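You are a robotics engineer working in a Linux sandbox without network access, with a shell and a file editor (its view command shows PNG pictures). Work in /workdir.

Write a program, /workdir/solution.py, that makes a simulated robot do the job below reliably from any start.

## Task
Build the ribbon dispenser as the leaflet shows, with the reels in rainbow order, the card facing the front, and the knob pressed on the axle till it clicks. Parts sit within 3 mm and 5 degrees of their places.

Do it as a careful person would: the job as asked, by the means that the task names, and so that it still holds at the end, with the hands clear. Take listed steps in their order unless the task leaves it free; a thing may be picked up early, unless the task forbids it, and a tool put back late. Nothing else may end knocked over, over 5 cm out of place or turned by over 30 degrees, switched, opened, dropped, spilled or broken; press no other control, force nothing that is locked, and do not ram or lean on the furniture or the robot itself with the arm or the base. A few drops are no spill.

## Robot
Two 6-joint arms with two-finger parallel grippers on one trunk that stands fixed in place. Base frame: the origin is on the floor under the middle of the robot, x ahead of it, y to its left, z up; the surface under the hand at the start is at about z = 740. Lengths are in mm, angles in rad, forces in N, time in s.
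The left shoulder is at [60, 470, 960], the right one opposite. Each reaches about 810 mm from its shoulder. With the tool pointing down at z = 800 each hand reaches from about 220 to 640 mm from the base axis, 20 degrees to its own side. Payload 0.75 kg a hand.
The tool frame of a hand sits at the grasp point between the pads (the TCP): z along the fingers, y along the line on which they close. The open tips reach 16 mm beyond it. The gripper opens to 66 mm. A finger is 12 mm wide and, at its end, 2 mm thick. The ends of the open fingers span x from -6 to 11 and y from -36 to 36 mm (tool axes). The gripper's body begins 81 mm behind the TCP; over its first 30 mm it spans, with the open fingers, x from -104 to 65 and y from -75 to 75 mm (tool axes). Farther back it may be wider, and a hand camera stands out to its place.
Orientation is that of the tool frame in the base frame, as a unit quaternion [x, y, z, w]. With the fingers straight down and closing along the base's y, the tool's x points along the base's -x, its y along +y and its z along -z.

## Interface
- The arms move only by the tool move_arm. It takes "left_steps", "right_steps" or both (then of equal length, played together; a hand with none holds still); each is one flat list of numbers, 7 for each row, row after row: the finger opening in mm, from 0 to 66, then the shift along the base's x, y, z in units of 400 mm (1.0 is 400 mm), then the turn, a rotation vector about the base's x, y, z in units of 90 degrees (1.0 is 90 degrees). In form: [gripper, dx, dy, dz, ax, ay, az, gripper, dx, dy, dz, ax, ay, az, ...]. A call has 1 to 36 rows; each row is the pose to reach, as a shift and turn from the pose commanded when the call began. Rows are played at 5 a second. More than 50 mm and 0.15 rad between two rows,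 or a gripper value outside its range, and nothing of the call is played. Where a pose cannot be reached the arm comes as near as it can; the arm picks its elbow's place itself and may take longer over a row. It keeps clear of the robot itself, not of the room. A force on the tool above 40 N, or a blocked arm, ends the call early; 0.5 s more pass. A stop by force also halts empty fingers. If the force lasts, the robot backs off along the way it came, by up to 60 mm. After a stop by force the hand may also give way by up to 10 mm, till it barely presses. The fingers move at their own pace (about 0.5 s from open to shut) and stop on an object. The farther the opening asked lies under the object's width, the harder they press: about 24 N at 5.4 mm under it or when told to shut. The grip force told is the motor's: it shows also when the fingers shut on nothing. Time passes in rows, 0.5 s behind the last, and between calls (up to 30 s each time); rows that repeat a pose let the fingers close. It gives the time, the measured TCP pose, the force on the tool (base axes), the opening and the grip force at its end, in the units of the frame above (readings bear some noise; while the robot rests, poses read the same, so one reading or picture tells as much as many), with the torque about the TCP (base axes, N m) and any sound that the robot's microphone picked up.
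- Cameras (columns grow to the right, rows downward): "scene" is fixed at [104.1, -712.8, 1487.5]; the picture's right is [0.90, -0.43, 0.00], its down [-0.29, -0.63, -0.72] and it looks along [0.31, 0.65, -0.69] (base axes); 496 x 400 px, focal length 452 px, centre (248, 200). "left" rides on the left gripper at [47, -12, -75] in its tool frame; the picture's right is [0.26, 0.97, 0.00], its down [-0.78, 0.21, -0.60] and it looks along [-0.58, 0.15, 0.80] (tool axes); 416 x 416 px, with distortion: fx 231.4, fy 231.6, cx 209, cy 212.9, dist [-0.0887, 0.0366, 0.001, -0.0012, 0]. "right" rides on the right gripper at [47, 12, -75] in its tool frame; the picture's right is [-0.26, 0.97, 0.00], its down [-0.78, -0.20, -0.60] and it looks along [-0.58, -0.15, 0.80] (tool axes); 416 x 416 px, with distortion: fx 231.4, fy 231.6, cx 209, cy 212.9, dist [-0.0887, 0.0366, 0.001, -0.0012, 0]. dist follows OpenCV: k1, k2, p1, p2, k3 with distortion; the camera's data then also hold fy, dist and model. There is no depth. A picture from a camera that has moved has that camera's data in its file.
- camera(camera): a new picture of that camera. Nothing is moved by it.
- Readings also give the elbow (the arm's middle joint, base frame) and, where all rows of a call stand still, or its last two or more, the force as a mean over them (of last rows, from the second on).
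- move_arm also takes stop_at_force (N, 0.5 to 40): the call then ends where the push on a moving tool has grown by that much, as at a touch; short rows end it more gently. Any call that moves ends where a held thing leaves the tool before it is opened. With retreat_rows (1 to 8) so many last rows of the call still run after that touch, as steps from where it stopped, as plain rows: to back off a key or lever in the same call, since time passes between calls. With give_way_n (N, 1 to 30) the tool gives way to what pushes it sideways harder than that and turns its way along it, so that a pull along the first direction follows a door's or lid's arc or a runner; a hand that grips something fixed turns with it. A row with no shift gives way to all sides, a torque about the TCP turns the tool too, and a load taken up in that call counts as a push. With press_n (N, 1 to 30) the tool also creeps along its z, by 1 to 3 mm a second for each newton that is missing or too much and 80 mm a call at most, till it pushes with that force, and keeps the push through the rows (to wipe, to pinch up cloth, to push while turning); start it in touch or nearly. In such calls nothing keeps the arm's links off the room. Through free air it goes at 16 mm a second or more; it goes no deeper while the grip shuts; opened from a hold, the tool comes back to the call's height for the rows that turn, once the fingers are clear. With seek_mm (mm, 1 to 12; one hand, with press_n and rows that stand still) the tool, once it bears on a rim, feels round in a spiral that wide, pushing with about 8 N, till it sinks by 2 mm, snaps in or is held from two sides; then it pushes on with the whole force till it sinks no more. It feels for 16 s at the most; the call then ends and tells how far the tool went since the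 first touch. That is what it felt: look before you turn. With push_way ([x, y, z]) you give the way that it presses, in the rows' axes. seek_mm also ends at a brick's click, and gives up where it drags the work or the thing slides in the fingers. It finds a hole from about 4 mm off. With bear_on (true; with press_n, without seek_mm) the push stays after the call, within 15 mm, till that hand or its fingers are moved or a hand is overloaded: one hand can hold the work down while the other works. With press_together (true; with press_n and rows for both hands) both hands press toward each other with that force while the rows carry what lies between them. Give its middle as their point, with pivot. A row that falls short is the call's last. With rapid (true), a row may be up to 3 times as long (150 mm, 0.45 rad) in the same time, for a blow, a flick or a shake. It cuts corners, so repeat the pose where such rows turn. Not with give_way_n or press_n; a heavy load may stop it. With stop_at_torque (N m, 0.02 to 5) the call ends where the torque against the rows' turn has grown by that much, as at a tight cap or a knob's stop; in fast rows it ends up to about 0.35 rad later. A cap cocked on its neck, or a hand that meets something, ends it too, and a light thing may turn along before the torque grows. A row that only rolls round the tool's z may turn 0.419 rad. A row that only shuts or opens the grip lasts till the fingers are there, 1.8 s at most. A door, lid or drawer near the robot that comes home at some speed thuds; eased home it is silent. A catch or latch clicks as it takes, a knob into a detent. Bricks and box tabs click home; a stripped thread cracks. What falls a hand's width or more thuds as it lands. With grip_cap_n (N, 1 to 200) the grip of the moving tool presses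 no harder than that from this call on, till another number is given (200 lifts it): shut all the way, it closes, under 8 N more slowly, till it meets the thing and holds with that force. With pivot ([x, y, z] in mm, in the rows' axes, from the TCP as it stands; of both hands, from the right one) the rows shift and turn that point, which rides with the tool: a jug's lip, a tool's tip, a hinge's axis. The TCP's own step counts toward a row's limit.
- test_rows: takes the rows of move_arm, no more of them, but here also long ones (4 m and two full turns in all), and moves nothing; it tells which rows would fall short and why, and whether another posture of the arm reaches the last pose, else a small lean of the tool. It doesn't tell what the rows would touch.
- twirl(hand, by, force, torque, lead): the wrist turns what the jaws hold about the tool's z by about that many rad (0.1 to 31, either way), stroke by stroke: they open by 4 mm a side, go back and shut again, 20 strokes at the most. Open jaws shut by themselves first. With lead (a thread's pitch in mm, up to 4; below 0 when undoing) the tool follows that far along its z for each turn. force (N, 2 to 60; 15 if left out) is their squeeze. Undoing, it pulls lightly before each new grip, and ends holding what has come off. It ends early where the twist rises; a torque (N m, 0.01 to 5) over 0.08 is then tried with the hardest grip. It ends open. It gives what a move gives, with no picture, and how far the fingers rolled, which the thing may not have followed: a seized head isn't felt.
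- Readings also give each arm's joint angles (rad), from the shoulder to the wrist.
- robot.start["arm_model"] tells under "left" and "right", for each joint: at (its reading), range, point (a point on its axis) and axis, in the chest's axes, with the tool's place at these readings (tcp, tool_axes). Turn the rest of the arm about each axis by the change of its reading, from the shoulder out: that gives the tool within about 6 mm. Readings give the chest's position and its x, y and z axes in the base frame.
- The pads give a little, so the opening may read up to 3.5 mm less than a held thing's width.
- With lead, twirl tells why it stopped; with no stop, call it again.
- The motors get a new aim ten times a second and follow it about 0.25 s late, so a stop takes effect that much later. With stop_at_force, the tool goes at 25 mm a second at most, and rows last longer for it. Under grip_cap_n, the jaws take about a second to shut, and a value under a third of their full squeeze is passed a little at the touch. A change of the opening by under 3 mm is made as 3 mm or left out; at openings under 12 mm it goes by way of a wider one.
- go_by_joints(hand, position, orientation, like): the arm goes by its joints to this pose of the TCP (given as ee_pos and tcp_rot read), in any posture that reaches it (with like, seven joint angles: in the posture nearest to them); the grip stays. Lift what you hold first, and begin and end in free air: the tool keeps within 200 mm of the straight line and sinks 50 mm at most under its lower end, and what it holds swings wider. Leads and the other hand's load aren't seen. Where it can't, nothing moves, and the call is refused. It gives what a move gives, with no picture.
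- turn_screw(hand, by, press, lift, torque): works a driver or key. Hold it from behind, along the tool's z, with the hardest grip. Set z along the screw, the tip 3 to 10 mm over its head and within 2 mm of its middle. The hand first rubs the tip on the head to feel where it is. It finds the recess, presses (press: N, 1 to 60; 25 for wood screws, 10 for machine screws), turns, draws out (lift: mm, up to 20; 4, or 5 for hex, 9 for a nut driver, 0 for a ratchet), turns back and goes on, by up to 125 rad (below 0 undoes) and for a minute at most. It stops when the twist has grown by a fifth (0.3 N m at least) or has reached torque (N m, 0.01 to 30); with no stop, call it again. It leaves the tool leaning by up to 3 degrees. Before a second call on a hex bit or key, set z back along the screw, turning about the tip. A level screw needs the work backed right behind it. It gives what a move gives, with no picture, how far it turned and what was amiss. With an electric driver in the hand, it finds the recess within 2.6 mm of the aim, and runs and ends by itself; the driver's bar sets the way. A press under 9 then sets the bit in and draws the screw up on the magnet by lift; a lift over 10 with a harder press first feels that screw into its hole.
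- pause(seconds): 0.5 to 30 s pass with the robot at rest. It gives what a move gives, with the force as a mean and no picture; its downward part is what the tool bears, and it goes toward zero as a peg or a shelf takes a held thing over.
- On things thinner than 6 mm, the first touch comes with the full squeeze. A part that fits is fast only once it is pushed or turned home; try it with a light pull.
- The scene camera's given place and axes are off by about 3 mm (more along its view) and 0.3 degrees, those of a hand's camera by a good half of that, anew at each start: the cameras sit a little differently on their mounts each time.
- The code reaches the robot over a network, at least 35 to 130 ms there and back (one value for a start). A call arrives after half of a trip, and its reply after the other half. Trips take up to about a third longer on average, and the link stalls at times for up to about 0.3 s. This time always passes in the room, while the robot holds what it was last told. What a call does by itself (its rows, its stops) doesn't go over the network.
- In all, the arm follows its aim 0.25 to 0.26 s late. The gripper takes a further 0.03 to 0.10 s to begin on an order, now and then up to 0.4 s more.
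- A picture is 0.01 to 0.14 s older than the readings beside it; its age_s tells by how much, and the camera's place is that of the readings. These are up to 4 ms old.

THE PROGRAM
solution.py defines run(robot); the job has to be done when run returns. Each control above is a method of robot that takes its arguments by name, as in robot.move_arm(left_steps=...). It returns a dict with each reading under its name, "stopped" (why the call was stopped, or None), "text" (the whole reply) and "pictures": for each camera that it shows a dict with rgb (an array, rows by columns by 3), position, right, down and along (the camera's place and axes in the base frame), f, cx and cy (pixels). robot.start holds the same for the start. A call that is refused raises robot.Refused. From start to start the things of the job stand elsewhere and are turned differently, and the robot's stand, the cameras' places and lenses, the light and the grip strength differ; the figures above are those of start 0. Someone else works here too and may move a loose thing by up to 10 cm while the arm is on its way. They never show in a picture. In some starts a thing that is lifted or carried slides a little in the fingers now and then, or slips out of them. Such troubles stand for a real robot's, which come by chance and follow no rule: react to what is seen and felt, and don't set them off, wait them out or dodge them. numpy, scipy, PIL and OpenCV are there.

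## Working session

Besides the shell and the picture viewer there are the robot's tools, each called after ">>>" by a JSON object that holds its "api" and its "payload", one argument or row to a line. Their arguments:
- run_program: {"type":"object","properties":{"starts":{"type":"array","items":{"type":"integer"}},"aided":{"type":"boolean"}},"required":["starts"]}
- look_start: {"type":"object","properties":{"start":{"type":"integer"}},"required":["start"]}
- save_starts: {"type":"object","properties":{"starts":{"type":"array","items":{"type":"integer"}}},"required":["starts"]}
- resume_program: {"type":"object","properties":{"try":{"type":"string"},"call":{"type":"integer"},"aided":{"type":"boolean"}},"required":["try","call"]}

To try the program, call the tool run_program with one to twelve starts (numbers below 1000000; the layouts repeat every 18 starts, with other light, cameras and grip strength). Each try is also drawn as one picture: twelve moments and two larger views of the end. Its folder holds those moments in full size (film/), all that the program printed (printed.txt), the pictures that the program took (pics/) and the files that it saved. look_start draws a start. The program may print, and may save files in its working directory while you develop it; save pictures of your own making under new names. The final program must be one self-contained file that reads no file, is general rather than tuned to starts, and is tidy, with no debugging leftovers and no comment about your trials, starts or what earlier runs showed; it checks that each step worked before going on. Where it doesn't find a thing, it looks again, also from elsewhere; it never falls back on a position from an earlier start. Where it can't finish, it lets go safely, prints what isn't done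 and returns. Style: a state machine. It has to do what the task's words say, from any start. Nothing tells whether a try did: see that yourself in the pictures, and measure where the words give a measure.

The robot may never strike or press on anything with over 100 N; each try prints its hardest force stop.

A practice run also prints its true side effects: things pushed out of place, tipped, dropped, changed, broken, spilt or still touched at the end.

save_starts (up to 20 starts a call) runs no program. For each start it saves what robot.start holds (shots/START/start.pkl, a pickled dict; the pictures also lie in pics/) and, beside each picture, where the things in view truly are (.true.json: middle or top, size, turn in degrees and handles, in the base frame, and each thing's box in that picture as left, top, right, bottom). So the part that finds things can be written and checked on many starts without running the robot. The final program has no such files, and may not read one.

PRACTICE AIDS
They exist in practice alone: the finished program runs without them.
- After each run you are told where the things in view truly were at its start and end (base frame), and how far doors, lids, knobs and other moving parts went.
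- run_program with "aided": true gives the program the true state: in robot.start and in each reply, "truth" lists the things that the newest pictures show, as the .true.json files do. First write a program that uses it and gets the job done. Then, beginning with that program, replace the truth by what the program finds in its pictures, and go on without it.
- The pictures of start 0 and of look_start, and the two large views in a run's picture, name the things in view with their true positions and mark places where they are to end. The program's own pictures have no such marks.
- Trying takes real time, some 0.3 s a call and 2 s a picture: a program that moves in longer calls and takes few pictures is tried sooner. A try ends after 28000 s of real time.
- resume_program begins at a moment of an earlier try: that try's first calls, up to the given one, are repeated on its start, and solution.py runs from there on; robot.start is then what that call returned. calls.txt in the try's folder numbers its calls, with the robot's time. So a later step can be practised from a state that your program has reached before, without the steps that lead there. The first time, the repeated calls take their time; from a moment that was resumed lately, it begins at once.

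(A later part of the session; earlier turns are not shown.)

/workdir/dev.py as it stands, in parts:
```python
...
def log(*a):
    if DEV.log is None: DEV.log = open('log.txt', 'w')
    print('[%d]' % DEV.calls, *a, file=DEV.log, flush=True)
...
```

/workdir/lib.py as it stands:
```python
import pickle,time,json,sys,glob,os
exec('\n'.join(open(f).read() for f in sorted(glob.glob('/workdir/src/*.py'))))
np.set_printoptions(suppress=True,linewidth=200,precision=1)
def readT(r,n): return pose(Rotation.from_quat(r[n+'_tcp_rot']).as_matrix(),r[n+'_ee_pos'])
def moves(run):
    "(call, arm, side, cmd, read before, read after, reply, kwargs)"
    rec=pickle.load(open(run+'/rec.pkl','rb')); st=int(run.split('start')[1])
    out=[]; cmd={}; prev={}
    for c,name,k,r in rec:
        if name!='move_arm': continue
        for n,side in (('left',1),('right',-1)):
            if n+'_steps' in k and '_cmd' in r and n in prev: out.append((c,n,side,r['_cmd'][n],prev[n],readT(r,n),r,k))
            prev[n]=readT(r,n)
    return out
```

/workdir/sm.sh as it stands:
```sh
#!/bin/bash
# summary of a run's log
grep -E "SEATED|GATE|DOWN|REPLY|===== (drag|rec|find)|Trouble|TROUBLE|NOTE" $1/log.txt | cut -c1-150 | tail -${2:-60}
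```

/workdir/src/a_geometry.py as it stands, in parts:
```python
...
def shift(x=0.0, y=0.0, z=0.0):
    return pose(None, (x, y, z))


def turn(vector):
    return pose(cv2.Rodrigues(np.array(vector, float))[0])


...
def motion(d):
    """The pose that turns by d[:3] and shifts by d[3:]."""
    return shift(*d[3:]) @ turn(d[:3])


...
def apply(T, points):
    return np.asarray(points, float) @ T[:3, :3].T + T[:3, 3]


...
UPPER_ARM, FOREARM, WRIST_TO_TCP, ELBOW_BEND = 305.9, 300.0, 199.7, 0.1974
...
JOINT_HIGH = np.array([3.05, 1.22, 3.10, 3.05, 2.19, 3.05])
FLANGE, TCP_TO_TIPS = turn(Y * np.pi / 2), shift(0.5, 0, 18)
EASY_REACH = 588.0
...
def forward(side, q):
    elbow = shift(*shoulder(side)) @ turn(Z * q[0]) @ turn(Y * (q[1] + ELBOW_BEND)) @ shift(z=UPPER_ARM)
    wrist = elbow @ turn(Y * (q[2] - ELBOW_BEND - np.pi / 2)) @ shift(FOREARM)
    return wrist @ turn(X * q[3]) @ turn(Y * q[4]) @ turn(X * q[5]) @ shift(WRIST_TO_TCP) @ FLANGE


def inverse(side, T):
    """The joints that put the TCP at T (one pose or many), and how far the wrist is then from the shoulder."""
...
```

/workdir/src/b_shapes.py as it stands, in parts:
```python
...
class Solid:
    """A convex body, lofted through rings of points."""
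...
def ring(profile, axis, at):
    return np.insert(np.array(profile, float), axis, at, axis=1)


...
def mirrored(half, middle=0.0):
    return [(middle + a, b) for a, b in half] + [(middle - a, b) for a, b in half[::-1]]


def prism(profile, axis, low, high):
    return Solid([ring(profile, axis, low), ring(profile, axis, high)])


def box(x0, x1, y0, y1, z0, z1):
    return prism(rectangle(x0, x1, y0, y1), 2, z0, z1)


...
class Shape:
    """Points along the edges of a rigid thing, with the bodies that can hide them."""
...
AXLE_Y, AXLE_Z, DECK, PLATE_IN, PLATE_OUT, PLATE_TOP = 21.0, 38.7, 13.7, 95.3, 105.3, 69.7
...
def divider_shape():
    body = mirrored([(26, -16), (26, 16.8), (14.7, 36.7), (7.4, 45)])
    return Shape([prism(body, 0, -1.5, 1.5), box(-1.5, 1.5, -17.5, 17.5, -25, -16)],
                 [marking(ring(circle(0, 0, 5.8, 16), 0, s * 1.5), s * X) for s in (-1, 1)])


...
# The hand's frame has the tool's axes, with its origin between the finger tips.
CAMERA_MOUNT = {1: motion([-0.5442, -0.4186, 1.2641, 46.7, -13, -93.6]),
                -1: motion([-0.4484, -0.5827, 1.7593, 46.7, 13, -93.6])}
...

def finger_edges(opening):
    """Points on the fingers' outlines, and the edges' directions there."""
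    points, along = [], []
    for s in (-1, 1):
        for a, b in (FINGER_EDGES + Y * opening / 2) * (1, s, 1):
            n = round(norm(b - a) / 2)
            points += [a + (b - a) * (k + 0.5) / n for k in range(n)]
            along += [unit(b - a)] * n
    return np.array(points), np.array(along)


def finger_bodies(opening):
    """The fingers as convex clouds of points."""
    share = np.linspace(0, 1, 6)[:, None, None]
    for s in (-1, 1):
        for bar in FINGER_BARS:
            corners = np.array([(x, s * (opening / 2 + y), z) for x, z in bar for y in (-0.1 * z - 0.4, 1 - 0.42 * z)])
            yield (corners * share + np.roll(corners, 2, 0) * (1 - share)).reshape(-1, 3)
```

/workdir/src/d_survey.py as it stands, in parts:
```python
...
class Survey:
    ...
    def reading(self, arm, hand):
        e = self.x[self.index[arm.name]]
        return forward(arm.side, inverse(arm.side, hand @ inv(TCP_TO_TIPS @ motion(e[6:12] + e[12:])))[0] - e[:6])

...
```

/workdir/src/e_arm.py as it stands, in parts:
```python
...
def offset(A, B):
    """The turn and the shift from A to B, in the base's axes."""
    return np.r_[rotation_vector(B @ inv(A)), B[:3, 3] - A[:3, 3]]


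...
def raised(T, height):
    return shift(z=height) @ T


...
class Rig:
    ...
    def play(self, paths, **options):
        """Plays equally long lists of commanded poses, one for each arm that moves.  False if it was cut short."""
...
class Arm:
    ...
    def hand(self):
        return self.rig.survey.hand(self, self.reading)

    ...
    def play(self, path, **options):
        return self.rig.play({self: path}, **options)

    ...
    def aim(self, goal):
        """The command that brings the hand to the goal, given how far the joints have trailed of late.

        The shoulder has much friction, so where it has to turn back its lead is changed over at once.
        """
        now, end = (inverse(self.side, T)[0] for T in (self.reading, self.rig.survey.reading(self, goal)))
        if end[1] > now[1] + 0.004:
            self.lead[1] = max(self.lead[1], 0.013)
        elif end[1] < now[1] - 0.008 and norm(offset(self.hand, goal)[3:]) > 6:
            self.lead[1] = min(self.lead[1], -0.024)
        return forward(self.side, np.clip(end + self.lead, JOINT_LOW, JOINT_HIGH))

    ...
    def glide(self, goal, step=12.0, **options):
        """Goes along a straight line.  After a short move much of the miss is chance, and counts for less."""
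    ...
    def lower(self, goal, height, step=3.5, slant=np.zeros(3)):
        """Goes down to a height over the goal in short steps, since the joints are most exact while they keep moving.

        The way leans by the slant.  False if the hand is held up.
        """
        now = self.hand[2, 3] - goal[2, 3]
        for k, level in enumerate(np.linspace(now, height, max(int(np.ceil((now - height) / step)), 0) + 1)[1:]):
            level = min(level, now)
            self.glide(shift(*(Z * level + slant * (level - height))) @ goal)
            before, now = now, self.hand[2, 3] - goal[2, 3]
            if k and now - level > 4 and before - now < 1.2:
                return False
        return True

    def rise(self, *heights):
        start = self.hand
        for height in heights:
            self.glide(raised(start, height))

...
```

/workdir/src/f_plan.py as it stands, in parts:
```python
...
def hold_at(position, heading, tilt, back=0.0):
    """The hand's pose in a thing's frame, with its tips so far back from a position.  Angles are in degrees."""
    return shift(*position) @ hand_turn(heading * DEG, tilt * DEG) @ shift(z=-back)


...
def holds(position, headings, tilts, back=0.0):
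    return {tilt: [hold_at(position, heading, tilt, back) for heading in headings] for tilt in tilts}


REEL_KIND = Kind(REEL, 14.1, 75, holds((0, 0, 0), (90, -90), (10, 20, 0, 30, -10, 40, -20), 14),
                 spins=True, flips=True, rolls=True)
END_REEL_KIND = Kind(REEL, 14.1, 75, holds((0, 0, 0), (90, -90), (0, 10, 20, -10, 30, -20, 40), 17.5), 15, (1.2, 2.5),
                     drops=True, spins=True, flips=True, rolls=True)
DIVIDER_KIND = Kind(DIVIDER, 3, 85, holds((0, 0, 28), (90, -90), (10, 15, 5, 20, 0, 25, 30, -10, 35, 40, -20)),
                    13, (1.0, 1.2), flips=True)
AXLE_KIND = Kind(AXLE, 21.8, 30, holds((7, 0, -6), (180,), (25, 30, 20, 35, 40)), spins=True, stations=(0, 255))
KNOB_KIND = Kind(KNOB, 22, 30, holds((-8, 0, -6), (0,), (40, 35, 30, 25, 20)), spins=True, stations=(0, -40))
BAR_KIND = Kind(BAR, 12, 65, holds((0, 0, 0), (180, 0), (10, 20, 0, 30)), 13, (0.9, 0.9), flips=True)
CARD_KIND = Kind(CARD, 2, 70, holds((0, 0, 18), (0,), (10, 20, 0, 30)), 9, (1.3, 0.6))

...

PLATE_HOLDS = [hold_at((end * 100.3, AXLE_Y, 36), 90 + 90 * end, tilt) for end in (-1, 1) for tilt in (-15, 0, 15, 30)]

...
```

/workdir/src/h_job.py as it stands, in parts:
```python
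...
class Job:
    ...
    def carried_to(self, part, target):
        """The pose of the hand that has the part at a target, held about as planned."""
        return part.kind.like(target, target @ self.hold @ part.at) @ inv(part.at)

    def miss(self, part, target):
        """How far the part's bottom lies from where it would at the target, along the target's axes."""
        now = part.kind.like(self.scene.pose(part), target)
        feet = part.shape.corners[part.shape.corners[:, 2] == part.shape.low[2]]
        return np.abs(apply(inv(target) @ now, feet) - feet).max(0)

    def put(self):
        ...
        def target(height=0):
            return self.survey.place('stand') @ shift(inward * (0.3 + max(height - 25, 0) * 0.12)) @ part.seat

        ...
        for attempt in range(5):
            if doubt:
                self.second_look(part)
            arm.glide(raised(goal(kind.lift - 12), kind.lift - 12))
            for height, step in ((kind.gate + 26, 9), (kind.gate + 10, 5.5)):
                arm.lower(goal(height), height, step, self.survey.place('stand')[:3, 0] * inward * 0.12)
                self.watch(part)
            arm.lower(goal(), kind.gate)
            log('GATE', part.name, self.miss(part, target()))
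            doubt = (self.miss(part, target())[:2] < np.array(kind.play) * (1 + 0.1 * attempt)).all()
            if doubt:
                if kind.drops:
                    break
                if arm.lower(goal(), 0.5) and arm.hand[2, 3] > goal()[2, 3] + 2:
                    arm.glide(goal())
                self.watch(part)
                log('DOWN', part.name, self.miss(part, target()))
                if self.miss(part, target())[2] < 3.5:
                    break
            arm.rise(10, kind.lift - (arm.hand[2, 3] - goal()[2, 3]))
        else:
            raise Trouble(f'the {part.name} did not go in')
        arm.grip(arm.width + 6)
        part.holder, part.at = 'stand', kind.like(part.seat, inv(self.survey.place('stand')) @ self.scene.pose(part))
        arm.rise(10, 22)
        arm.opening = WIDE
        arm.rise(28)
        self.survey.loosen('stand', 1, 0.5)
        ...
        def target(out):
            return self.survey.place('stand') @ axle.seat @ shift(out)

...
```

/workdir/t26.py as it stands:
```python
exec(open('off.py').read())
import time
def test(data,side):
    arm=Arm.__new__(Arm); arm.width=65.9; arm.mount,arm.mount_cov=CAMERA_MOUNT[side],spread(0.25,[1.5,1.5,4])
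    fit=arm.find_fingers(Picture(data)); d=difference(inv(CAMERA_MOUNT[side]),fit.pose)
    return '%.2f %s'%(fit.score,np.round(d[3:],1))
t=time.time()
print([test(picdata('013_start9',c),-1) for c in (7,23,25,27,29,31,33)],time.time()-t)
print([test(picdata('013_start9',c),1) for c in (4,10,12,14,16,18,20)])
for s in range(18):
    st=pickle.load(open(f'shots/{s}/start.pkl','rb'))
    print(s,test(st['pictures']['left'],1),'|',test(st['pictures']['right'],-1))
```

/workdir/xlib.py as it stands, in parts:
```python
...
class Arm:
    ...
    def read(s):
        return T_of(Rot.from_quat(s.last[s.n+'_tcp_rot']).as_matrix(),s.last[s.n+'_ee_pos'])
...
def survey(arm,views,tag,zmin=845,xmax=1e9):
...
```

View /workdir/tmp/m.png

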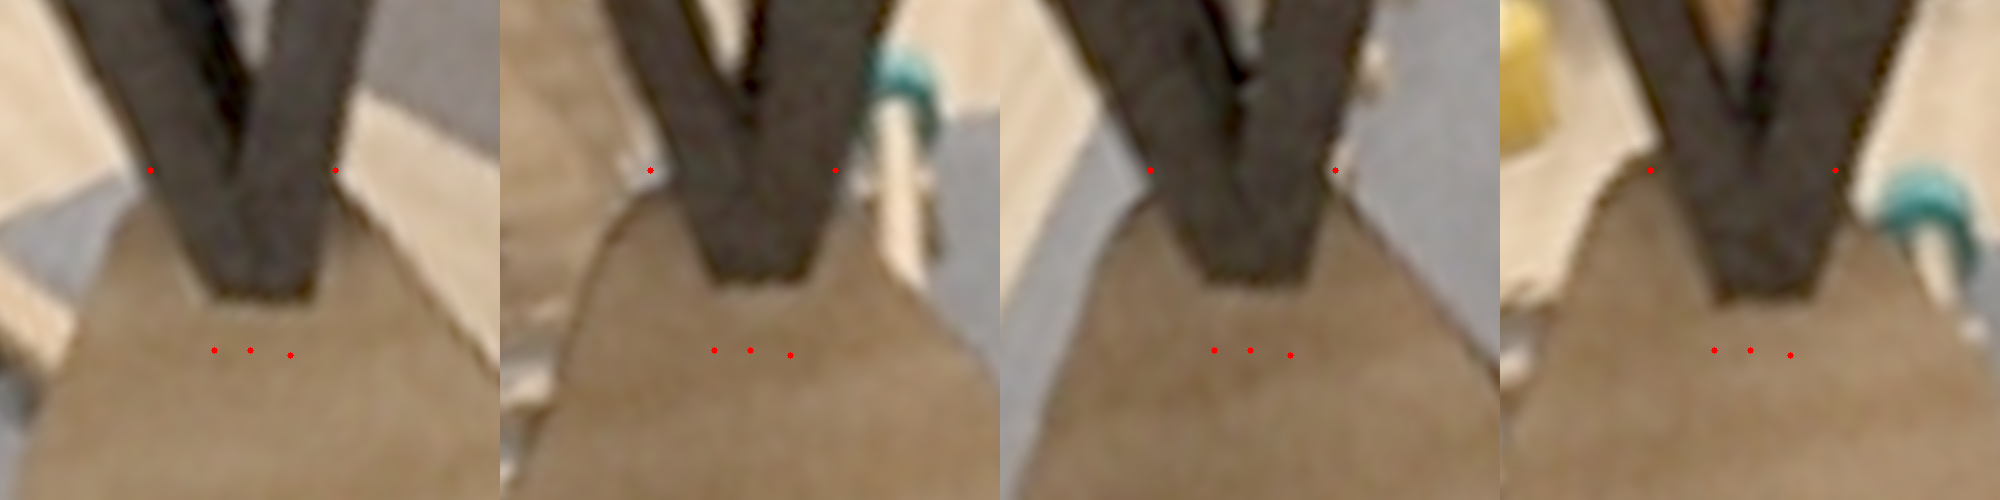

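```bash
cd /workdir && cat > t29.py <<'E'
exec(open('lib.py').read())
for run in ('runs/015_start9','runs/016_start9','runs/010_start0' if os.path.exists('runs/010_start0') else glob.glob('runs/010*')[0]):
  M=moves(run)
  for arm in ('left','right'):
    D=[];L=[];Q=[]
    for c,n,side,cmd,a,b,r,k in M:
        if n!=arm: continue
        qa,qb,qc=(inverse(side,T)[0] for T in (a,b,cmd)); D.append(qb-qa); L.append(qc-qb)
    if len(D)<50: continue
    D=np.array(D)*1e3;L=np.array(L)*1e3
    print(run,arm,len(D))
    for j in range(6):
        f=lambda m:'%6.1f±%4.1f(%3d)'%(np.median(L[m,j]),1.48*np.median(abs(L[m,j]-np.median(L[m,j]))),m.sum()) if m.sum() else ' '*16
        d=D[:,j]; print('  q%d'%(j+1),*[f((d>lo)&(d<=hi)) for lo,hi in ((-9e3,-30),(-30,-5),(-5,-1),(-1,1),(1,5),(5,30),(30,9e3))])
E
python3 t29.py
```

```text
runs/015_start9 left 301
  q1   -4.7± 3.9( 14)   -7.9± 1.6(  4)   -4.0± 2.9( 33)   -3.5± 1.9(212)   -3.4± 1.3( 23)    0.5± 3.4(  3)   -1.1± 5.5( 12)
  q2  -22.2±10.4( 36)  -27.9± 5.9( 33)  -33.2± 0.6(  3)   18.3± 2.6( 20)   17.3± 4.1( 55)   17.7± 5.3(132)   15.1± 6.2( 22)
  q3  -20.7± 5.9( 34)  -23.4± 4.8( 29)  -21.3± 6.2( 45)  -15.9± 6.8( 45)  -17.6± 7.0( 68)  -17.4± 7.9( 63)   -4.8±10.2( 17)
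  q4    7.2± 7.2( 12)    9.6± 6.1( 35)   10.4± 6.3( 53)   10.8± 6.6( 69)   10.5± 6.6( 80)    9.5± 8.3( 44)    7.6± 9.9(  8)
  q5    6.3± 8.1( 34)   12.0± 6.1(139)   10.7± 4.8( 28)   13.8± 6.4( 13)   13.5± 8.0( 12)   12.9± 6.0( 28)   11.9± 6.1( 47)
  q6   -6.8± 4.7( 13)  -10.0± 6.4( 62)  -10.9± 6.4( 79)  -10.4± 7.0( 41)   -8.0± 6.3( 44)  -11.1± 5.6( 44)  -10.5± 6.5( 18)
runs/015_start9 right 74
  q1    4.8± 6.7(  6)    3.2± 0.0(  1)    2.0± 3.7(  4)   -1.1± 3.5( 50)   -0.1± 3.4(  4)    5.5±10.2(  3)    1.6± 4.4(  6)
  q2  -12.0±21.3(  6)  -24.5± 2.8(  8)   32.9± 0.0(  1)   20.7± 6.8(  7)   20.6± 2.2( 16)   18.9± 2.1( 26)   17.5± 5.9( 10)
  q3  -25.2± 9.4( 11)  -30.0± 3.2(  6)  -29.8± 4.5(  6)  -27.8± 6.7(  9)  -21.5± 8.6( 13)  -26.3± 8.8( 20)  -10.0±27.0(  9)
  q4    6.8± 3.0(  7)  -11.8± 7.2(  7)    7.0± 6.9(  7)    8.2± 6.5( 30)   10.1± 3.6( 11)  -11.4± 2.6(  7)   -9.8± 4.0(  5)
  q5    5.6± 9.0( 12)   12.1± 5.6( 34)   14.6± 2.9(  6)   12.9± 2.9(  4)   12.7± 0.0(  1)   14.3± 3.8(  4)   10.7± 7.9( 13)
  q6   10.3± 9.5(  8)    7.6± 8.1(  5)   -0.4±12.5( 13)   -4.4± 2.2(  9)   -1.5± 6.3( 21)    4.3± 8.1( 12)    3.8± 9.8(  6)
runs/016_start9 right 360
  q1    5.7± 1.5(  6)   -9.1± 2.7(  2)    1.9± 8.1( 28)    3.1± 2.6(269)    5.0± 4.6( 36)    5.3± 6.7( 13)    3.0± 2.6(  6)
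  q2  -21.3± 3.3( 27)  -23.0± 3.2( 44)   20.8±11.4(  7)   20.5± 3.4( 28)   22.6± 3.2( 85)   20.8± 3.2(152)   19.1± 2.7( 17)
  q3  -29.5± 9.4( 35)  -30.6± 7.9( 33)  -28.8± 9.6( 22)  -21.4± 9.2( 44)  -20.5± 8.5( 81)  -24.8± 9.8(125)  -17.2±15.5( 20)
  q4   -6.7± 2.7(  7)  -11.0±10.3( 36)   -9.2± 5.9( 89)   -8.7± 5.5(126)   -8.2± 9.0( 66)   -7.8± 6.5( 26)  -13.6± 5.2( 10)
  q5    6.9±11.2( 39)   10.8± 8.3(205)    8.4± 5.8( 26)    9.5± 7.7( 14)    3.6± 2.3(  5)   11.4± 8.5( 27)   11.5± 7.7( 44)
  q6   15.8±10.8(  8)    8.8± 5.9( 37)    8.3± 7.9( 60)    8.8± 5.1( 62)    7.9± 7.2(115)    8.7± 9.4( 59)   16.8±12.6( 19)
runs/010_start9 left 85
  q1   -3.2± 4.8(  8)   -8.0± 0.6(  3)   -3.2± 2.6( 11)   -3.3± 2.6( 49)   -1.7± 1.1(  6)   -5.8± 4.0(  2)   -2.6± 0.9(  6)
  q2  -23.3±10.7( 15)  -26.0± 7.5(  9)  -33.1± 2.3(  3)   16.9± 1.7( 10)   15.1± 6.6(  8)   17.5± 6.1( 23)   13.7± 6.7( 17)
  q3  -23.4± 9.0( 15)  -25.7± 4.9( 14)  -21.3± 9.2( 13)  -17.9± 7.5( 10)  -19.2± 7.2( 10)  -12.1± 8.6( 14)   -8.0±15.7(  9)
  q4    6.7± 5.5(  6)    9.0± 3.6( 16)    7.4± 6.3( 14)    4.7± 1.6( 12)    6.7± 4.0( 10)   10.0± 7.4( 21)    8.2± 8.2(  6)
  q5    8.0± 9.5( 21)    9.9± 8.7( 20)   23.2± 3.3(  6)    8.1± 2.9(  3)   11.2± 7.1(  6)   15.2± 3.9( 11)    6.4±19.7( 18)
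  q6   -9.2± 4.9(  8)  -10.1± 8.1( 22)   -5.7± 3.8( 10)   -6.6± 4.8(  6)   -7.4± 5.3( 12)  -11.3± 4.5( 18)  -11.3± 5.9(  9)
```

```bash
cd /workdir && cat > t29.py <<'E'
exec(open('lib.py').read())
M=moves('runs/016_start9'); prev=None
for c,n,side,cmd,a,b,r,k in M:
    if n!='right': continue
    qa,qb,qc=(inverse(side,T)[0] for T in (a,b,cmd)); qj=np.array(r['right_joint angles'] if 'right_joint angles' in r else r['right_joint_angles'])
    if prev is not None and (645<=c<=663 or 817<=c<=833): print(c,len(k['right_steps'])//7,'dcmd',np.round((qc-prev)*1e3,1),'dq',np.round((qb-qa)*1e3,1),'lead',np.round((qc-qb)*1e3,1))
    prev=qc
E
python3 t29.py
```

```text
645 4 dcmd [  0.5 -58.4  -9.4   0.1  25.4   1.3] dq [ -0.2 -10.  -14.6   0.8  25.7  -6.2] lead [  0.9 -27.3 -24.3  -6.8  10.4   8.6]
646 7 dcmd [  0.1 -66.2 -98.1   8.2 162.5 -18.1] dq [ -0.8 -67.7 -95.    5.3 157.3 -18.3] lead [  1.8 -25.8 -27.4  -3.9  15.6   8.8]
647 4 dcmd [  0.1  49.3  21.3   4.1 -33.3  -1.7] dq [  0.4   4.6  13.6   7.2 -29.7   2.1] lead [  1.5  18.9 -19.7  -7.   12.    5. ]
648 2 dcmd [-0.2  5.8  9.3 -2.3 -8.6 -1.7] dq [ -0.7   7.9  14.2  -0.5 -13.5   2. ] lead [  2.   16.8 -24.6  -8.8  16.9   1.2]
649 2 dcmd [  0.2   7.2  13.   -2.5 -19.3  -0.4] dq [ 0.5  7.5  3.3  0.2 -8.3 -6.2] lead [  1.7  16.5 -15.  -11.4   5.9   7.1]
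650 2 dcmd [ -0.1   7.6  17.8  -3.  -25.8   4.4] dq [ -0.4   7.3  19.1   0.5 -25.1  -0.9] lead [  2.   16.8 -16.2 -14.9   5.2  12.4]
651 2 dcmd [  0.2   8.4  14.   -4.2 -23.6   6.7] dq [ -0.4   5.4  18.9  -7.  -30.6   9.8] lead [  2.6  19.8 -21.1 -12.2  12.3   9.3]
652 2 dcmd [  0.4  10.6   9.2  -0.7 -17.2   2.3] dq [  0.7   6.7  16.   -1.5 -19.5   4.3] lead [  2.3  23.8 -28.  -11.3  14.6   7.3]
654 2 dcmd [ -0.2   7.    5.5   1.5 -12.2   0.4] dq [ -0.6   7.    5.4  -0.8 -12.3   1.5] lead [  2.7  23.8 -27.9  -9.   14.7   6.2]
655 2 dcmd [  0.2   7.8   5.2   0.6 -12.6   0.7] dq [ -0.1   8.3   4.3  -1.  -12.5   2.1] lead [  3.   23.3 -27.   -7.4  14.6   4.8]
656 2 dcmd [  0.2   7.3   6.    0.7 -12.9   0.5] dq [  0.3   7.8   5.6  -1.3 -13.1   4.8] lead [  2.9  22.7 -26.5  -5.3  14.8   0.6]
658 2 dcmd [  1.6  -1.   14.4  -3.9 -20.1   3.8] dq [ -0.    2.4  17.7   0.  -24.6  -2.8] lead [  4.6  19.3 -29.8  -9.3  19.3   7.1]
659 2 dcmd [ 0.8  2.8  2.1 -1.5 -5.7  2.7] dq [ 0.8 -0.1  1.3 -2.1 -2.5  1.8] lead [  4.5  22.2 -29.1  -8.6  16.1   8.1]
660 2 dcmd [ 0.3  4.8  2.9 -0.7 -8.   2.2] dq [-0.3  6.5  2.5  1.2 -7.8 -1.6] lead [  5.2  20.6 -28.6 -10.5  15.9  11.9]
661 2 dcmd [ 0.6  4.6  3.5 -1.6 -8.8  3.7] dq [ 0.1  2.4 -0.9 -0.2 -1.2  2.6] lead [  5.6  22.9 -24.3 -11.9   8.2  13. ]
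662 2 dcmd [  0.5   4.9   4.5  -1.6 -10.2   2.8] dq [  2.2   4.9   4.7  -6.9 -13.    8.7] lead [  3.9  22.9 -24.5  -6.6  11.    7.1]
663 2 dcmd [-0.5  4.7  3.7  1.3 -7.7 -0.6] dq [ 1.9  0.1  0.9 -2.5 -4.7  3.4] lead [  1.5  27.5 -21.7  -2.8   8.    3.1]
817 3 dcmd [  6.3  34.4  -8.5 -14.5 -21.1  10.9] dq [  5.6  36.9 -10.  -13.8 -14.4   7.1] lead [  7.2  18.8 -26.7 -13.9   4.5  12.3]
818 2 dcmd [  0.5   9.   15.3  -1.7 -29.8   5.3] dq [  1.1  11.2   0.2  -2.  -21.1   3.7] lead [  6.5  16.6 -11.6 -13.6  -4.2  13.9]
819 2 dcmd [ -0.3   8.5  20.4  -1.  -27.7   3.7] dq [  0.4   7.1  20.1  -3.4 -31.2   5.4] lead [  5.8  18.1 -11.3 -11.3  -0.7  12.2]
820 2 dcmd [ -0.6  10.8  15.4   0.4 -22.2   2. ] dq [  0.6   7.1  23.1  -2.5 -29.8   5.5] lead [  4.7  21.8 -19.   -8.4   6.9   8.7]
821 2 dcmd [ -0.9  13.6   6.9   1.1 -16.7   0. ] dq [ -0.4  14.6   4.4   0.2 -17.5  -0.2] lead [  4.2  20.8 -16.5  -7.5   7.7   9. ]
823 2 dcmd [ -0.2   8.1   5.2   0.  -10.5   2.4] dq [-0.1 10.   1.9 -1.3 -3.2  1.7] lead [  4.1  19.  -13.2  -6.2   0.3   9.6]
824 2 dcmd [ -0.3   7.1   7.6   0.3 -16.5   1.7] dq [  0.    7.4   7.5   2.  -14.5   0.9] lead [  3.8  18.7 -13.1  -7.9  -1.7  10.4]
825 2 dcmd [ -0.3   7.5   6.4  -1.1 -15.9   2. ] dq [  0.6   3.8  16.7  -0.1 -27.3   3.4] lead [  2.9  22.4 -23.3  -8.9   9.7   9. ]
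827 2 dcmd [-0.3  7.9 -0.1 -1.4 -6.1  1.6] dq [-0.6  6.2  1.1 -0.6 -4.4  0.6] lead [  3.2  24.1 -24.6  -9.8   7.9  10. ]
828 2 dcmd [-0.1  6.1  0.2 -1.2 -6.2  1.1] dq [ 0.9  8.  -0.1 -2.5 -6.6  1. ] lead [  2.3  22.1 -24.4  -8.4   8.3  10.1]
829 2 dcmd [-0.5  4.7  1.2 -0.3 -6.5  1. ] dq [-0.6  3.9  1.1  1.2 -6.6 -0.7] lead [  2.4  23.  -24.3 -10.    8.3  11.9]
830 2 dcmd [-0.2  5.4  2.  -1.1 -7.3  1.8] dq [ 0.3  6.8  0.6 -0.8 -7.4  1.6] lead [  1.9  21.5 -23.  -10.2   8.4  12. ]
831 2 dcmd [-0.4  4.6  2.6 -1.  -7.1  1.5] dq [-0.9  1.7  2.2 -3.5 -9.7  1.8] lead [  2.4  24.4 -22.5  -7.7  11.   11.7]
832 2 dcmd [ 0.   6.1  2.6  0.3 -6.2  1.1] dq [ 0.3  3.2  3.6 -0.8 -6.7  1.5] lead [  2.1  27.3 -23.5  -6.7  11.4  11.3]
833 2 dcmd [-0.1  7.1  2.   0.5 -6.3  0.9] dq [ 0.8  1.2 -0.3 -0.  -0.9 -1.1] lead [  1.2  33.3 -21.2  -6.2   6.   13.2]
```

```bash
cd /workdir && cat > t29.py <<'E'
exec(open('lib.py').read())
np.set_printoptions(precision=0,formatter={'float':lambda v:'%5.0f'%v})
M=moves('runs/016_start9'); prev=None
for c,n,side,cmd,a,b,r,k in M:
    if n!='right': continue
    qb,qc=(inverse(side,T)[0] for T in (b,cmd)); key=[x for x in r if x.startswith('right_joint')][0]; qj=np.array(r[key])[[0,1,3,4,5,6]]
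    if c==645: print(r[key],qb*1e3,r['right_tcp_rot'],r['right_ee_pos'],inverse(side,b)[1])
    if prev is not None and (645<=c<=663 or 817<=c<=833): print(c,'dcmd',(qc-prev)*1e3,'dqj',(qj-pj)*1e3,'lead',(qc-qj)*1e3)
    prev=qc; pj=qj
E
python3 t29.py
```

```text
[0.909, 0.721, 0.0, 1.182, -0.157, 1.094, 0.759] [  909   719  1185  -159  1092   760] [-0.105, 0.989, 0.005, 0.103] [423.9, -48.6, 852.7] 533.5536182474071
645 dcmd [    1   -58    -9     0    25     1] dqj [    0   -10   -15     4    28    -5] lead [    1   -29   -22    -9     8    10]
646 dcmd [    0   -66   -98     8   163   -18] dqj [   -1   -68   -95     3   156   -15] lead [    2   -28   -25    -4    14     7]
647 dcmd [    0    49    21     4   -33    -2] dqj [    0     7    11     7   -27    -2] lead [    2    15   -14    -7     8     7]
648 dcmd [   -0     6     9    -2    -9    -2] dqj [    0     5    17     0   -15     3] lead [    2    16   -22    -9    14     3]
649 dcmd [    0     7    13    -2   -19    -0] dqj [    0     7     6     0   -11    -5] lead [    2    16   -15   -11     6     7]
650 dcmd [   -0     8    18    -3   -26     4] dqj [    0     7    19    -1   -26     0] lead [    2    16   -16   -13     6    12]
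651 dcmd [    0     8    14    -4   -24     7] dqj [    0     7    15    -6   -26    10] lead [    2    18   -17   -12     9     8]
652 dcmd [    0    11     9    -1   -17     2] dqj [    0     7    16    -1   -21     0] lead [    3    21   -24   -11    13    11]
654 dcmd [   -0     7     5     2   -12     0] dqj [    0     7     5     0   -10     4] lead [    2    21   -24   -10    10     7]
655 dcmd [    0     8     5     1   -13     1] dqj [    0     7     7    -2   -16     2] lead [    3    22   -25    -7    14     6]
656 dcmd [    0     7     6     1   -13     0] dqj [    0     9     4    -2   -12     5] lead [    3    21   -23    -4    13     1]
658 dcmd [    2    -1    14    -4   -20     4] dqj [    0     3    17     0   -25    -4] lead [    4    16   -26    -8    18     9]
659 dcmd [    1     3     2    -1    -6     3] dqj [    0     0     0     0    -2     0] lead [    5    19   -24   -10    14    12]
660 dcmd [    0     5     3    -1    -8     2] dqj [    0     7     4     0    -7     2] lead [    5    17   -25   -11    13    12]
661 dcmd [    1     5     3    -2    -9     4] dqj [    0     0     0     0    -3     0] lead [    6    22   -22   -12     7    16]
662 dcmd [    0     5     5    -2   -10     3] dqj [    3     5     5    -7   -14    11] lead [    4    22   -22    -7    11     7]
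663 dcmd [   -1     5     4     1    -8    -1] dqj [    2     0     2    -2    -5     1] lead [    1    26   -20    -3     8     6]
817 dcmd [    6    34    -9   -15   -21    11] dqj [    5    35    -7   -14   -17     6] lead [    8    19   -26   -14     5    14]
818 dcmd [    0     9    15    -2   -30     5] dqj [    2    13     0    -1   -20     5] lead [    7    15   -11   -15    -5    14]
819 dcmd [   -0     9    20    -1   -28     4] dqj [    0     7    19    -2   -31     3] lead [    6    16    -9   -14    -2    15]
820 dcmd [   -1    11    15     0   -22     2] dqj [    0     7    21    -2   -30     6] lead [    6    20   -15   -12     6    11]
821 dcmd [   -1    14     7     1   -17     0] dqj [    0    15     7    -2   -19     1] lead [    5    19   -15    -9     8    10]
823 dcmd [   -0     8     5     0   -11     2] dqj [    0     9     2     0    -2     0] lead [    5    18   -12    -9    -0    13]
824 dcmd [   -0     7     8     0   -17     2] dqj [    0     9     7     0   -15     2] lead [    4    16   -11    -8    -2    12]
825 dcmd [   -0     8     6    -1   -16     2] dqj [    0     1    17     0   -28     2] lead [    4    22   -22    -9    10    12]
827 dcmd [   -0     8    -0    -1    -6     2] dqj [    0     7     0     0    -4     2] lead [    4    23   -22   -11     8    12]
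828 dcmd [   -0     6     0    -1    -6     1] dqj [    0     9     0    -1    -5     1] lead [    4    20   -22   -11     7    12]
829 dcmd [   -0     5     1    -0    -7     1] dqj [    0     4     0     0    -5     0] lead [    3    21   -21   -11     6    13]
830 dcmd [   -0     5     2    -1    -7     2] dqj [    0     7     2     0    -9     0] lead [    3    19   -21   -12     7    15]
831 dcmd [   -0     5     3    -1    -7     2] dqj [    0     1     2    -6    -7     2] lead [    3    23   -20    -7     7    14]
832 dcmd [    0     6     3     0    -6     1] dqj [    0     4     2     0    -7     2] lead [    3    25   -19    -7     8    13]
833 dcmd [   -0     7     2     0    -6     1] dqj [    0     0     1     0    -4     0] lead [    3    32   -18    -7     6    14]
```

```bash
cd /workdir && python3 - <<'E'
import numpy as np, re
p='src/b_shapes.py'; s=open(p).read()
s=s.replace('''def prism(profile, axis, low, high):
    return Solid([ring(profile, axis, low), ring(profile, axis, high)])''','''def prism(profile, axis, low, high, drawn=True):
    return Solid([ring(profile, axis, low), ring(profile, axis, high)], drawn=drawn)''')
s=s.replace('''    body = mirrored([(26, -16), (26, 16.8), (14.7, 36.7), (7.4, 45)])
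    return Shape([prism(body, 0, -1.5, 1.5), box(-1.5, 1.5, -17.5, 17.5, -25, -16)],''','''    tab, body = [(17.8, -25), (17.8, -14)], [(26, -14), (26, 16.8), (14.7, 36.7), (7.4, 45)]
    return Shape([prism(mirrored(tab + body), 0, -1.5, 1.5), prism(mirrored(body), 0, -1.5, 1.5, drawn=False)],''')
a=s.index("CAMERA_MOUNT = "); b=s.index("def finger_edges")
E=np.array([[[-1.98, -0.45, -1.94], [-24.26, 5.76, -63.47]], [[3.35, -0.25, 0.43], [-3.41, -0.14, -0.62]],[[5.46, -0.03, -0.54], [13.85, 18.22, -42.31]], [[0.9, 1.67, -20.43], [-14.88, 6.0, -64.54]]])+(-1.3,0,5.5)
E=np.round(E,2).tolist()
s=s[:a]+f'''CAMERA_MOUNT = {{1: motion([-0.5442, -0.4186, 1.2641, 44.2, -12.5, -91.1]),
                -1: motion([-0.4484, -0.5827, 1.7593, 44.2, 12.5, -91.1])}}
FINGER_EDGES = np.array([{E[0]}, {E[1]},
                         {E[2]}, {E[3]}])
FINGER_BARS = [[(2.7, 6), (-4.9, 5.5), (-11.3, -12.5), (7.2, -12.5)], [(-2.3, -11.5), (-11.3, -11.5), (-29.3, -66.5), (-19.3, -66.5)],
               [(7.2, -11.5), (-3.8, -11.5), (4.7, -53.5), (13.7, -45.5)],
               [(13.7, -44.5), (4.7, -52.5), (12.7, -70.5), (27.7, -66.5), (25.7, -54.5)],
               [(-29.3, -62.5), (20.7, -62.5), (20.7, -74.5), (-41.3, -84.5)]]


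'''+s[b:]
s=s.replace("(-0.1 * z - 0.4, 1 - 0.42 * z)","(0.15 - 0.1 * z, 3.3 - 0.42 * z)")
open(p,'w').write(s)
p='src/a_geometry.py'; s=open(p).read()
s=s.replace("shift(0.5, 0, 18)","shift(2.8, 0, 16)")
open(p,'w').write(s)
p='src/f_plan.py'; s=open(p).read()
s=s.replace("(10, 20, 0, 30, -10, 40, -20), 14)","(10, 20, 0, 30, -10, 40, -20), 16)")
s=s.replace("(0, 10, 20, -10, 30, -20, 40), 17.5), 15, (1.2, 2.5),","(0, 10, 20, -10, 30, -20), 16), 20, (1.3, 2.5),")
s=s.replace("holds((0, 0, 28), (90","holds((0, 0, 29), (90").replace("13, (1.0, 1.2), flips","13, (1.2, 2.0), flips")
s=s.replace("holds((7, 0, -6)","holds((7, 0, -5)").replace("holds((-8, 0, -6)","holds((-7, 0, -3)").replace("holds((0, 0, 18), (0,)","holds((0, 0, 15), (0,)")
s=s.replace("hold_at((end * 100.3, AXLE_Y, 36)","hold_at((end * 100.3, AXLE_Y, 40)")
open(p,'w').write(s)

p='src/e_arm.py'; s=open(p).read()
a=s.index("        now = self.hand[2, 3] - goal[2, 3]"); b=s.index("    def rise(self")
s=s[:a]+'''        now, lead = self.hand[2, 3] - goal[2, 3], None
        for level in np.linspace(now, height, max(int(np.ceil((now - height) / step)), 0) + 1)[1:]:
            level = min(level, now)
            self.glide(shift(*(Z * level + slant * (level - height))) @ goal)
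            before, now = now, self.hand[2, 3] - goal[2, 3]
            if lead is None or now - level < 2 or before - now > 2.5:
                lead = self.lead.copy()
            elif now - level > 3.5 and before - now < 1.2:
                self.lead = lead
                return False
        return True

    def sweep(self, goal, sways):
        """Aims at a goal, and sways the finger tips from there by turning about the wrist, which is the nimblest joint."""
        aim = self.aim(goal)
        wrist = apply(aim, -Z * WRIST_TO_TCP)
        turns = np.cross(aim[:3, 2], sways) / (WRIST_TO_TCP + TCP_TO_TIPS[2, 3])
        self.play([shift(*wrist) @ turn(vector) @ shift(*-wrist) @ aim for vector in turns])

'''+s[b:]
a=s.index("        now, end = (inverse(self.side, T)[0] for T in (self.reading, self.rig.survey.reading(self, goal)))"); b=s.index("        return forward(self.side, np.clip(end")
s=s[:a]+'''        now, end = (inverse(self.side, T)[0] for T in (self.reading, self.rig.survey.reading(self, goal)))
        if end[1] > now[1] + 0.004 and self.lead[1] < 0.006:
            self.lead[1] = 0.015
        elif end[1] < now[1] - 0.008 and self.lead[1] > -0.015 and norm(offset(self.hand, goal)[3:]) > 6:
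            self.lead[1] = -0.024
'''+s[b:]
open(p,'w').write(s)

p='src/h_job.py'; s=open(p).read()
s=s.replace('''        """How far the part's bottom lies from where it would at the target, along the target's axes."""''','''        """How far each corner of the part's bottom lies from where it would at the target, along the target's axes."""''')
s=s.replace("        return np.abs(apply(inv(target) @ now, feet) - feet).max(0)\n",'''        return apply(inv(target) @ now, feet) - feet

    def work_in(self, part, target):
        """Lowers a part into its seat.  Where it bears on a rim, the wrist sweeps it to and fro.  True if it is down."""
        arm, goal = part.arm, self.carried_to(part, target)
        wave = np.array([0.5, 1, 1, 0.5, 0, -0.5, -1, -1, -0.5, 0])[:, None] * Y
        for reach in (1.8, 3, 4):
            arm.lower(goal, 0)
            height = arm.hand[2, 3] - goal[2, 3]
            if height < 3:
                break
            log('SWEEP', reach, height, self.miss(part, target).mean(0))
            arm.sweep(raised(goal, height - 3), (wave * reach - self.miss(part, target).mean(0) * (1, 1, 0)) @ target[:3, :3].T)
            log('SWEPT', arm.hand[2, 3] - goal[2, 3], self.miss(part, target).mean(0))
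            if arm.hand[2, 3] - goal[2, 3] > height - 1.5:
                continue
        else:
            arm.lower(goal, 0)
        return arm.hand[2, 3] - goal[2, 3] < 3
''')
s=s.replace('''            if arm.hand[2, 3] - goal[2, 3] > height - 1.5:
                continue
''','')
s=s.replace('''        for reach in (1.8, 3, 4):
            arm.lower(goal, 0)
            height = arm.hand[2, 3] - goal[2, 3]
            if height < 3:
                break
''','''        arm.lower(goal, 0)
        for reach in (1.8, 3, 4):
            height = arm.hand[2, 3] - goal[2, 3]
            if height < 3:
                break
''').replace('''        else:
            arm.lower(goal, 0)
        return arm.hand''','''            if arm.hand[2, 3] - goal[2, 3] < height - 1.2:
                arm.lower(goal, 0)
        return arm.hand''')
a=s.index("            log('GATE'"); b=s.index("            arm.rise(10, kind.lift -")
s=s[:a]+'''            log('GATE', part.name, self.miss(part, target()).mean(0), np.abs(self.miss(part, target())).max(0))
            doubt = (np.abs(self.miss(part, target()))[:, :2] < np.array(kind.play) * (1 + 0.1 * attempt)).all()
            if doubt and (kind.drops or self.work_in(part, target())):
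                log('DOWN', part.name, self.miss(part, target()).mean(0))
                break
'''+s[b:]
open(p,'w').write(s)
E
sed -i 's/SEATED|GATE|DOWN/SEATED|GATE|DOWN|SWE|TIP|AT /' sm.sh
python3 t26.py 2>&1 | tail -1; python3 build.py dev
```

```text
AttributeError: 'NoneType' object has no attribute 'pose'
1492 lines
```

>>> {"api": "run_program", "payload": {
  "starts": [18]
}}

```text
start 18: the program ran to its end; ended at 644 s after 534 calls; force stops 0; side effects: rb divider1 is still touched; picture: runs/017_start18/film.png
truly, at the start (base frame, mm): ribbon stand middle [409.0, -47.0, 776.0], turned 149.0 degrees; ribbon reel middle [515.0, 331.0, 772.0], turned 179.0 degrees; ribbon reel middle [419.0, 272.0, 772.0], turned 179.0 degrees; ribbon reel middle [514.0, 211.0, 772.0], turned 179.0 degrees; ribbon reel middle [420.0, 392.0, 772.0], turned 179.0 degrees; ribbon reel middle [419.0, 212.0, 772.0], turned 179.0 degrees; ribbon reel middle [514.0, 271.0, 772.0], turned 179.0 degrees; ribbon reel middle [420.0, 332.0, 772.0], turned 179.0 degrees; ribbon reel middle [515.0, 391.0, 772.0], turned 179.0 degrees; plywood divider middle [525.0, -212.0, 782.0], turned 2.0 degrees; plywood divider middle [526.0, -250.0, 782.0], turned 2.0 degrees; plywood divider middle [528.0, -288.0, 782.0], turned 2.0 degrees; plywood divider middle [529.0, -326.0, 782.0], turned 2.0 degrees; plywood divider middle [530.0, -364.0, 782.0], turned 2.0 degrees; plywood divider middle [532.0, -402.0, 782.0], turned 2.0 degrees; axle rod middle [438.0, -329.0, 763.0], turned -178.0 degrees
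truly, at the end (base frame, mm): ribbon stand middle [402.0, -5.0, 776.0], turned -169.0 degrees; ribbon reel middle [493.0, -7.0, 780.0], turned -79.0 degrees; ribbon reel middle [468.0, -12.0, 780.0], turned -79.0 degrees; ribbon reel middle [443.0, -19.0, 781.0], turned -78.0 degrees; ribbon reel middle [419.0, -23.0, 781.0], turned -78.0 degrees; ribbon reel middle [395.0, -28.0, 781.0], turned -78.0 degrees; ribbon reel middle [369.0, -33.0, 781.0], turned -79.0 degrees; ribbon reel middle [345.0, -39.0, 780.0], turned 101.0 degrees; ribbon reel middle [321.0, -43.0, 781.0], turned -79.0 degrees; plywood divider middle [480.0, -10.0, 790.0], turned 101.0 degrees; plywood divider middle [459.0, -9.0, 824.0], turned 102.0 degrees; plywood divider middle [526.0, -288.0, 782.0], turned 2.0 degrees; plywood divider middle [527.0, -326.0, 782.0], turned 2.0 degrees; plywood divider middle [529.0, -364.0, 782.0], turned 2.0 degrees; plywood divider middle [530.0, -401.0, 782.0], turned 2.0 degrees; plywood divider middle [532.0, -439.0, 782.0], turned 2.0 degrees
", line 1082, in run
    state = self.enter(state)
  File "solution.py", line 1473, in _e
    return _enter(self, state)
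  File "solution.py", line 1085, in enter
    return state()
  File "solution.py", line 1319, in put
    self.watch(part)
    ~~~~~~~~~~^^^^^^
  File "solution.py", line 1249, in watch
    raise Trouble('the stand is not where it was')
sol.Trouble: the stand is not where it was

calls 534 sim 644 s, real 237 s
```

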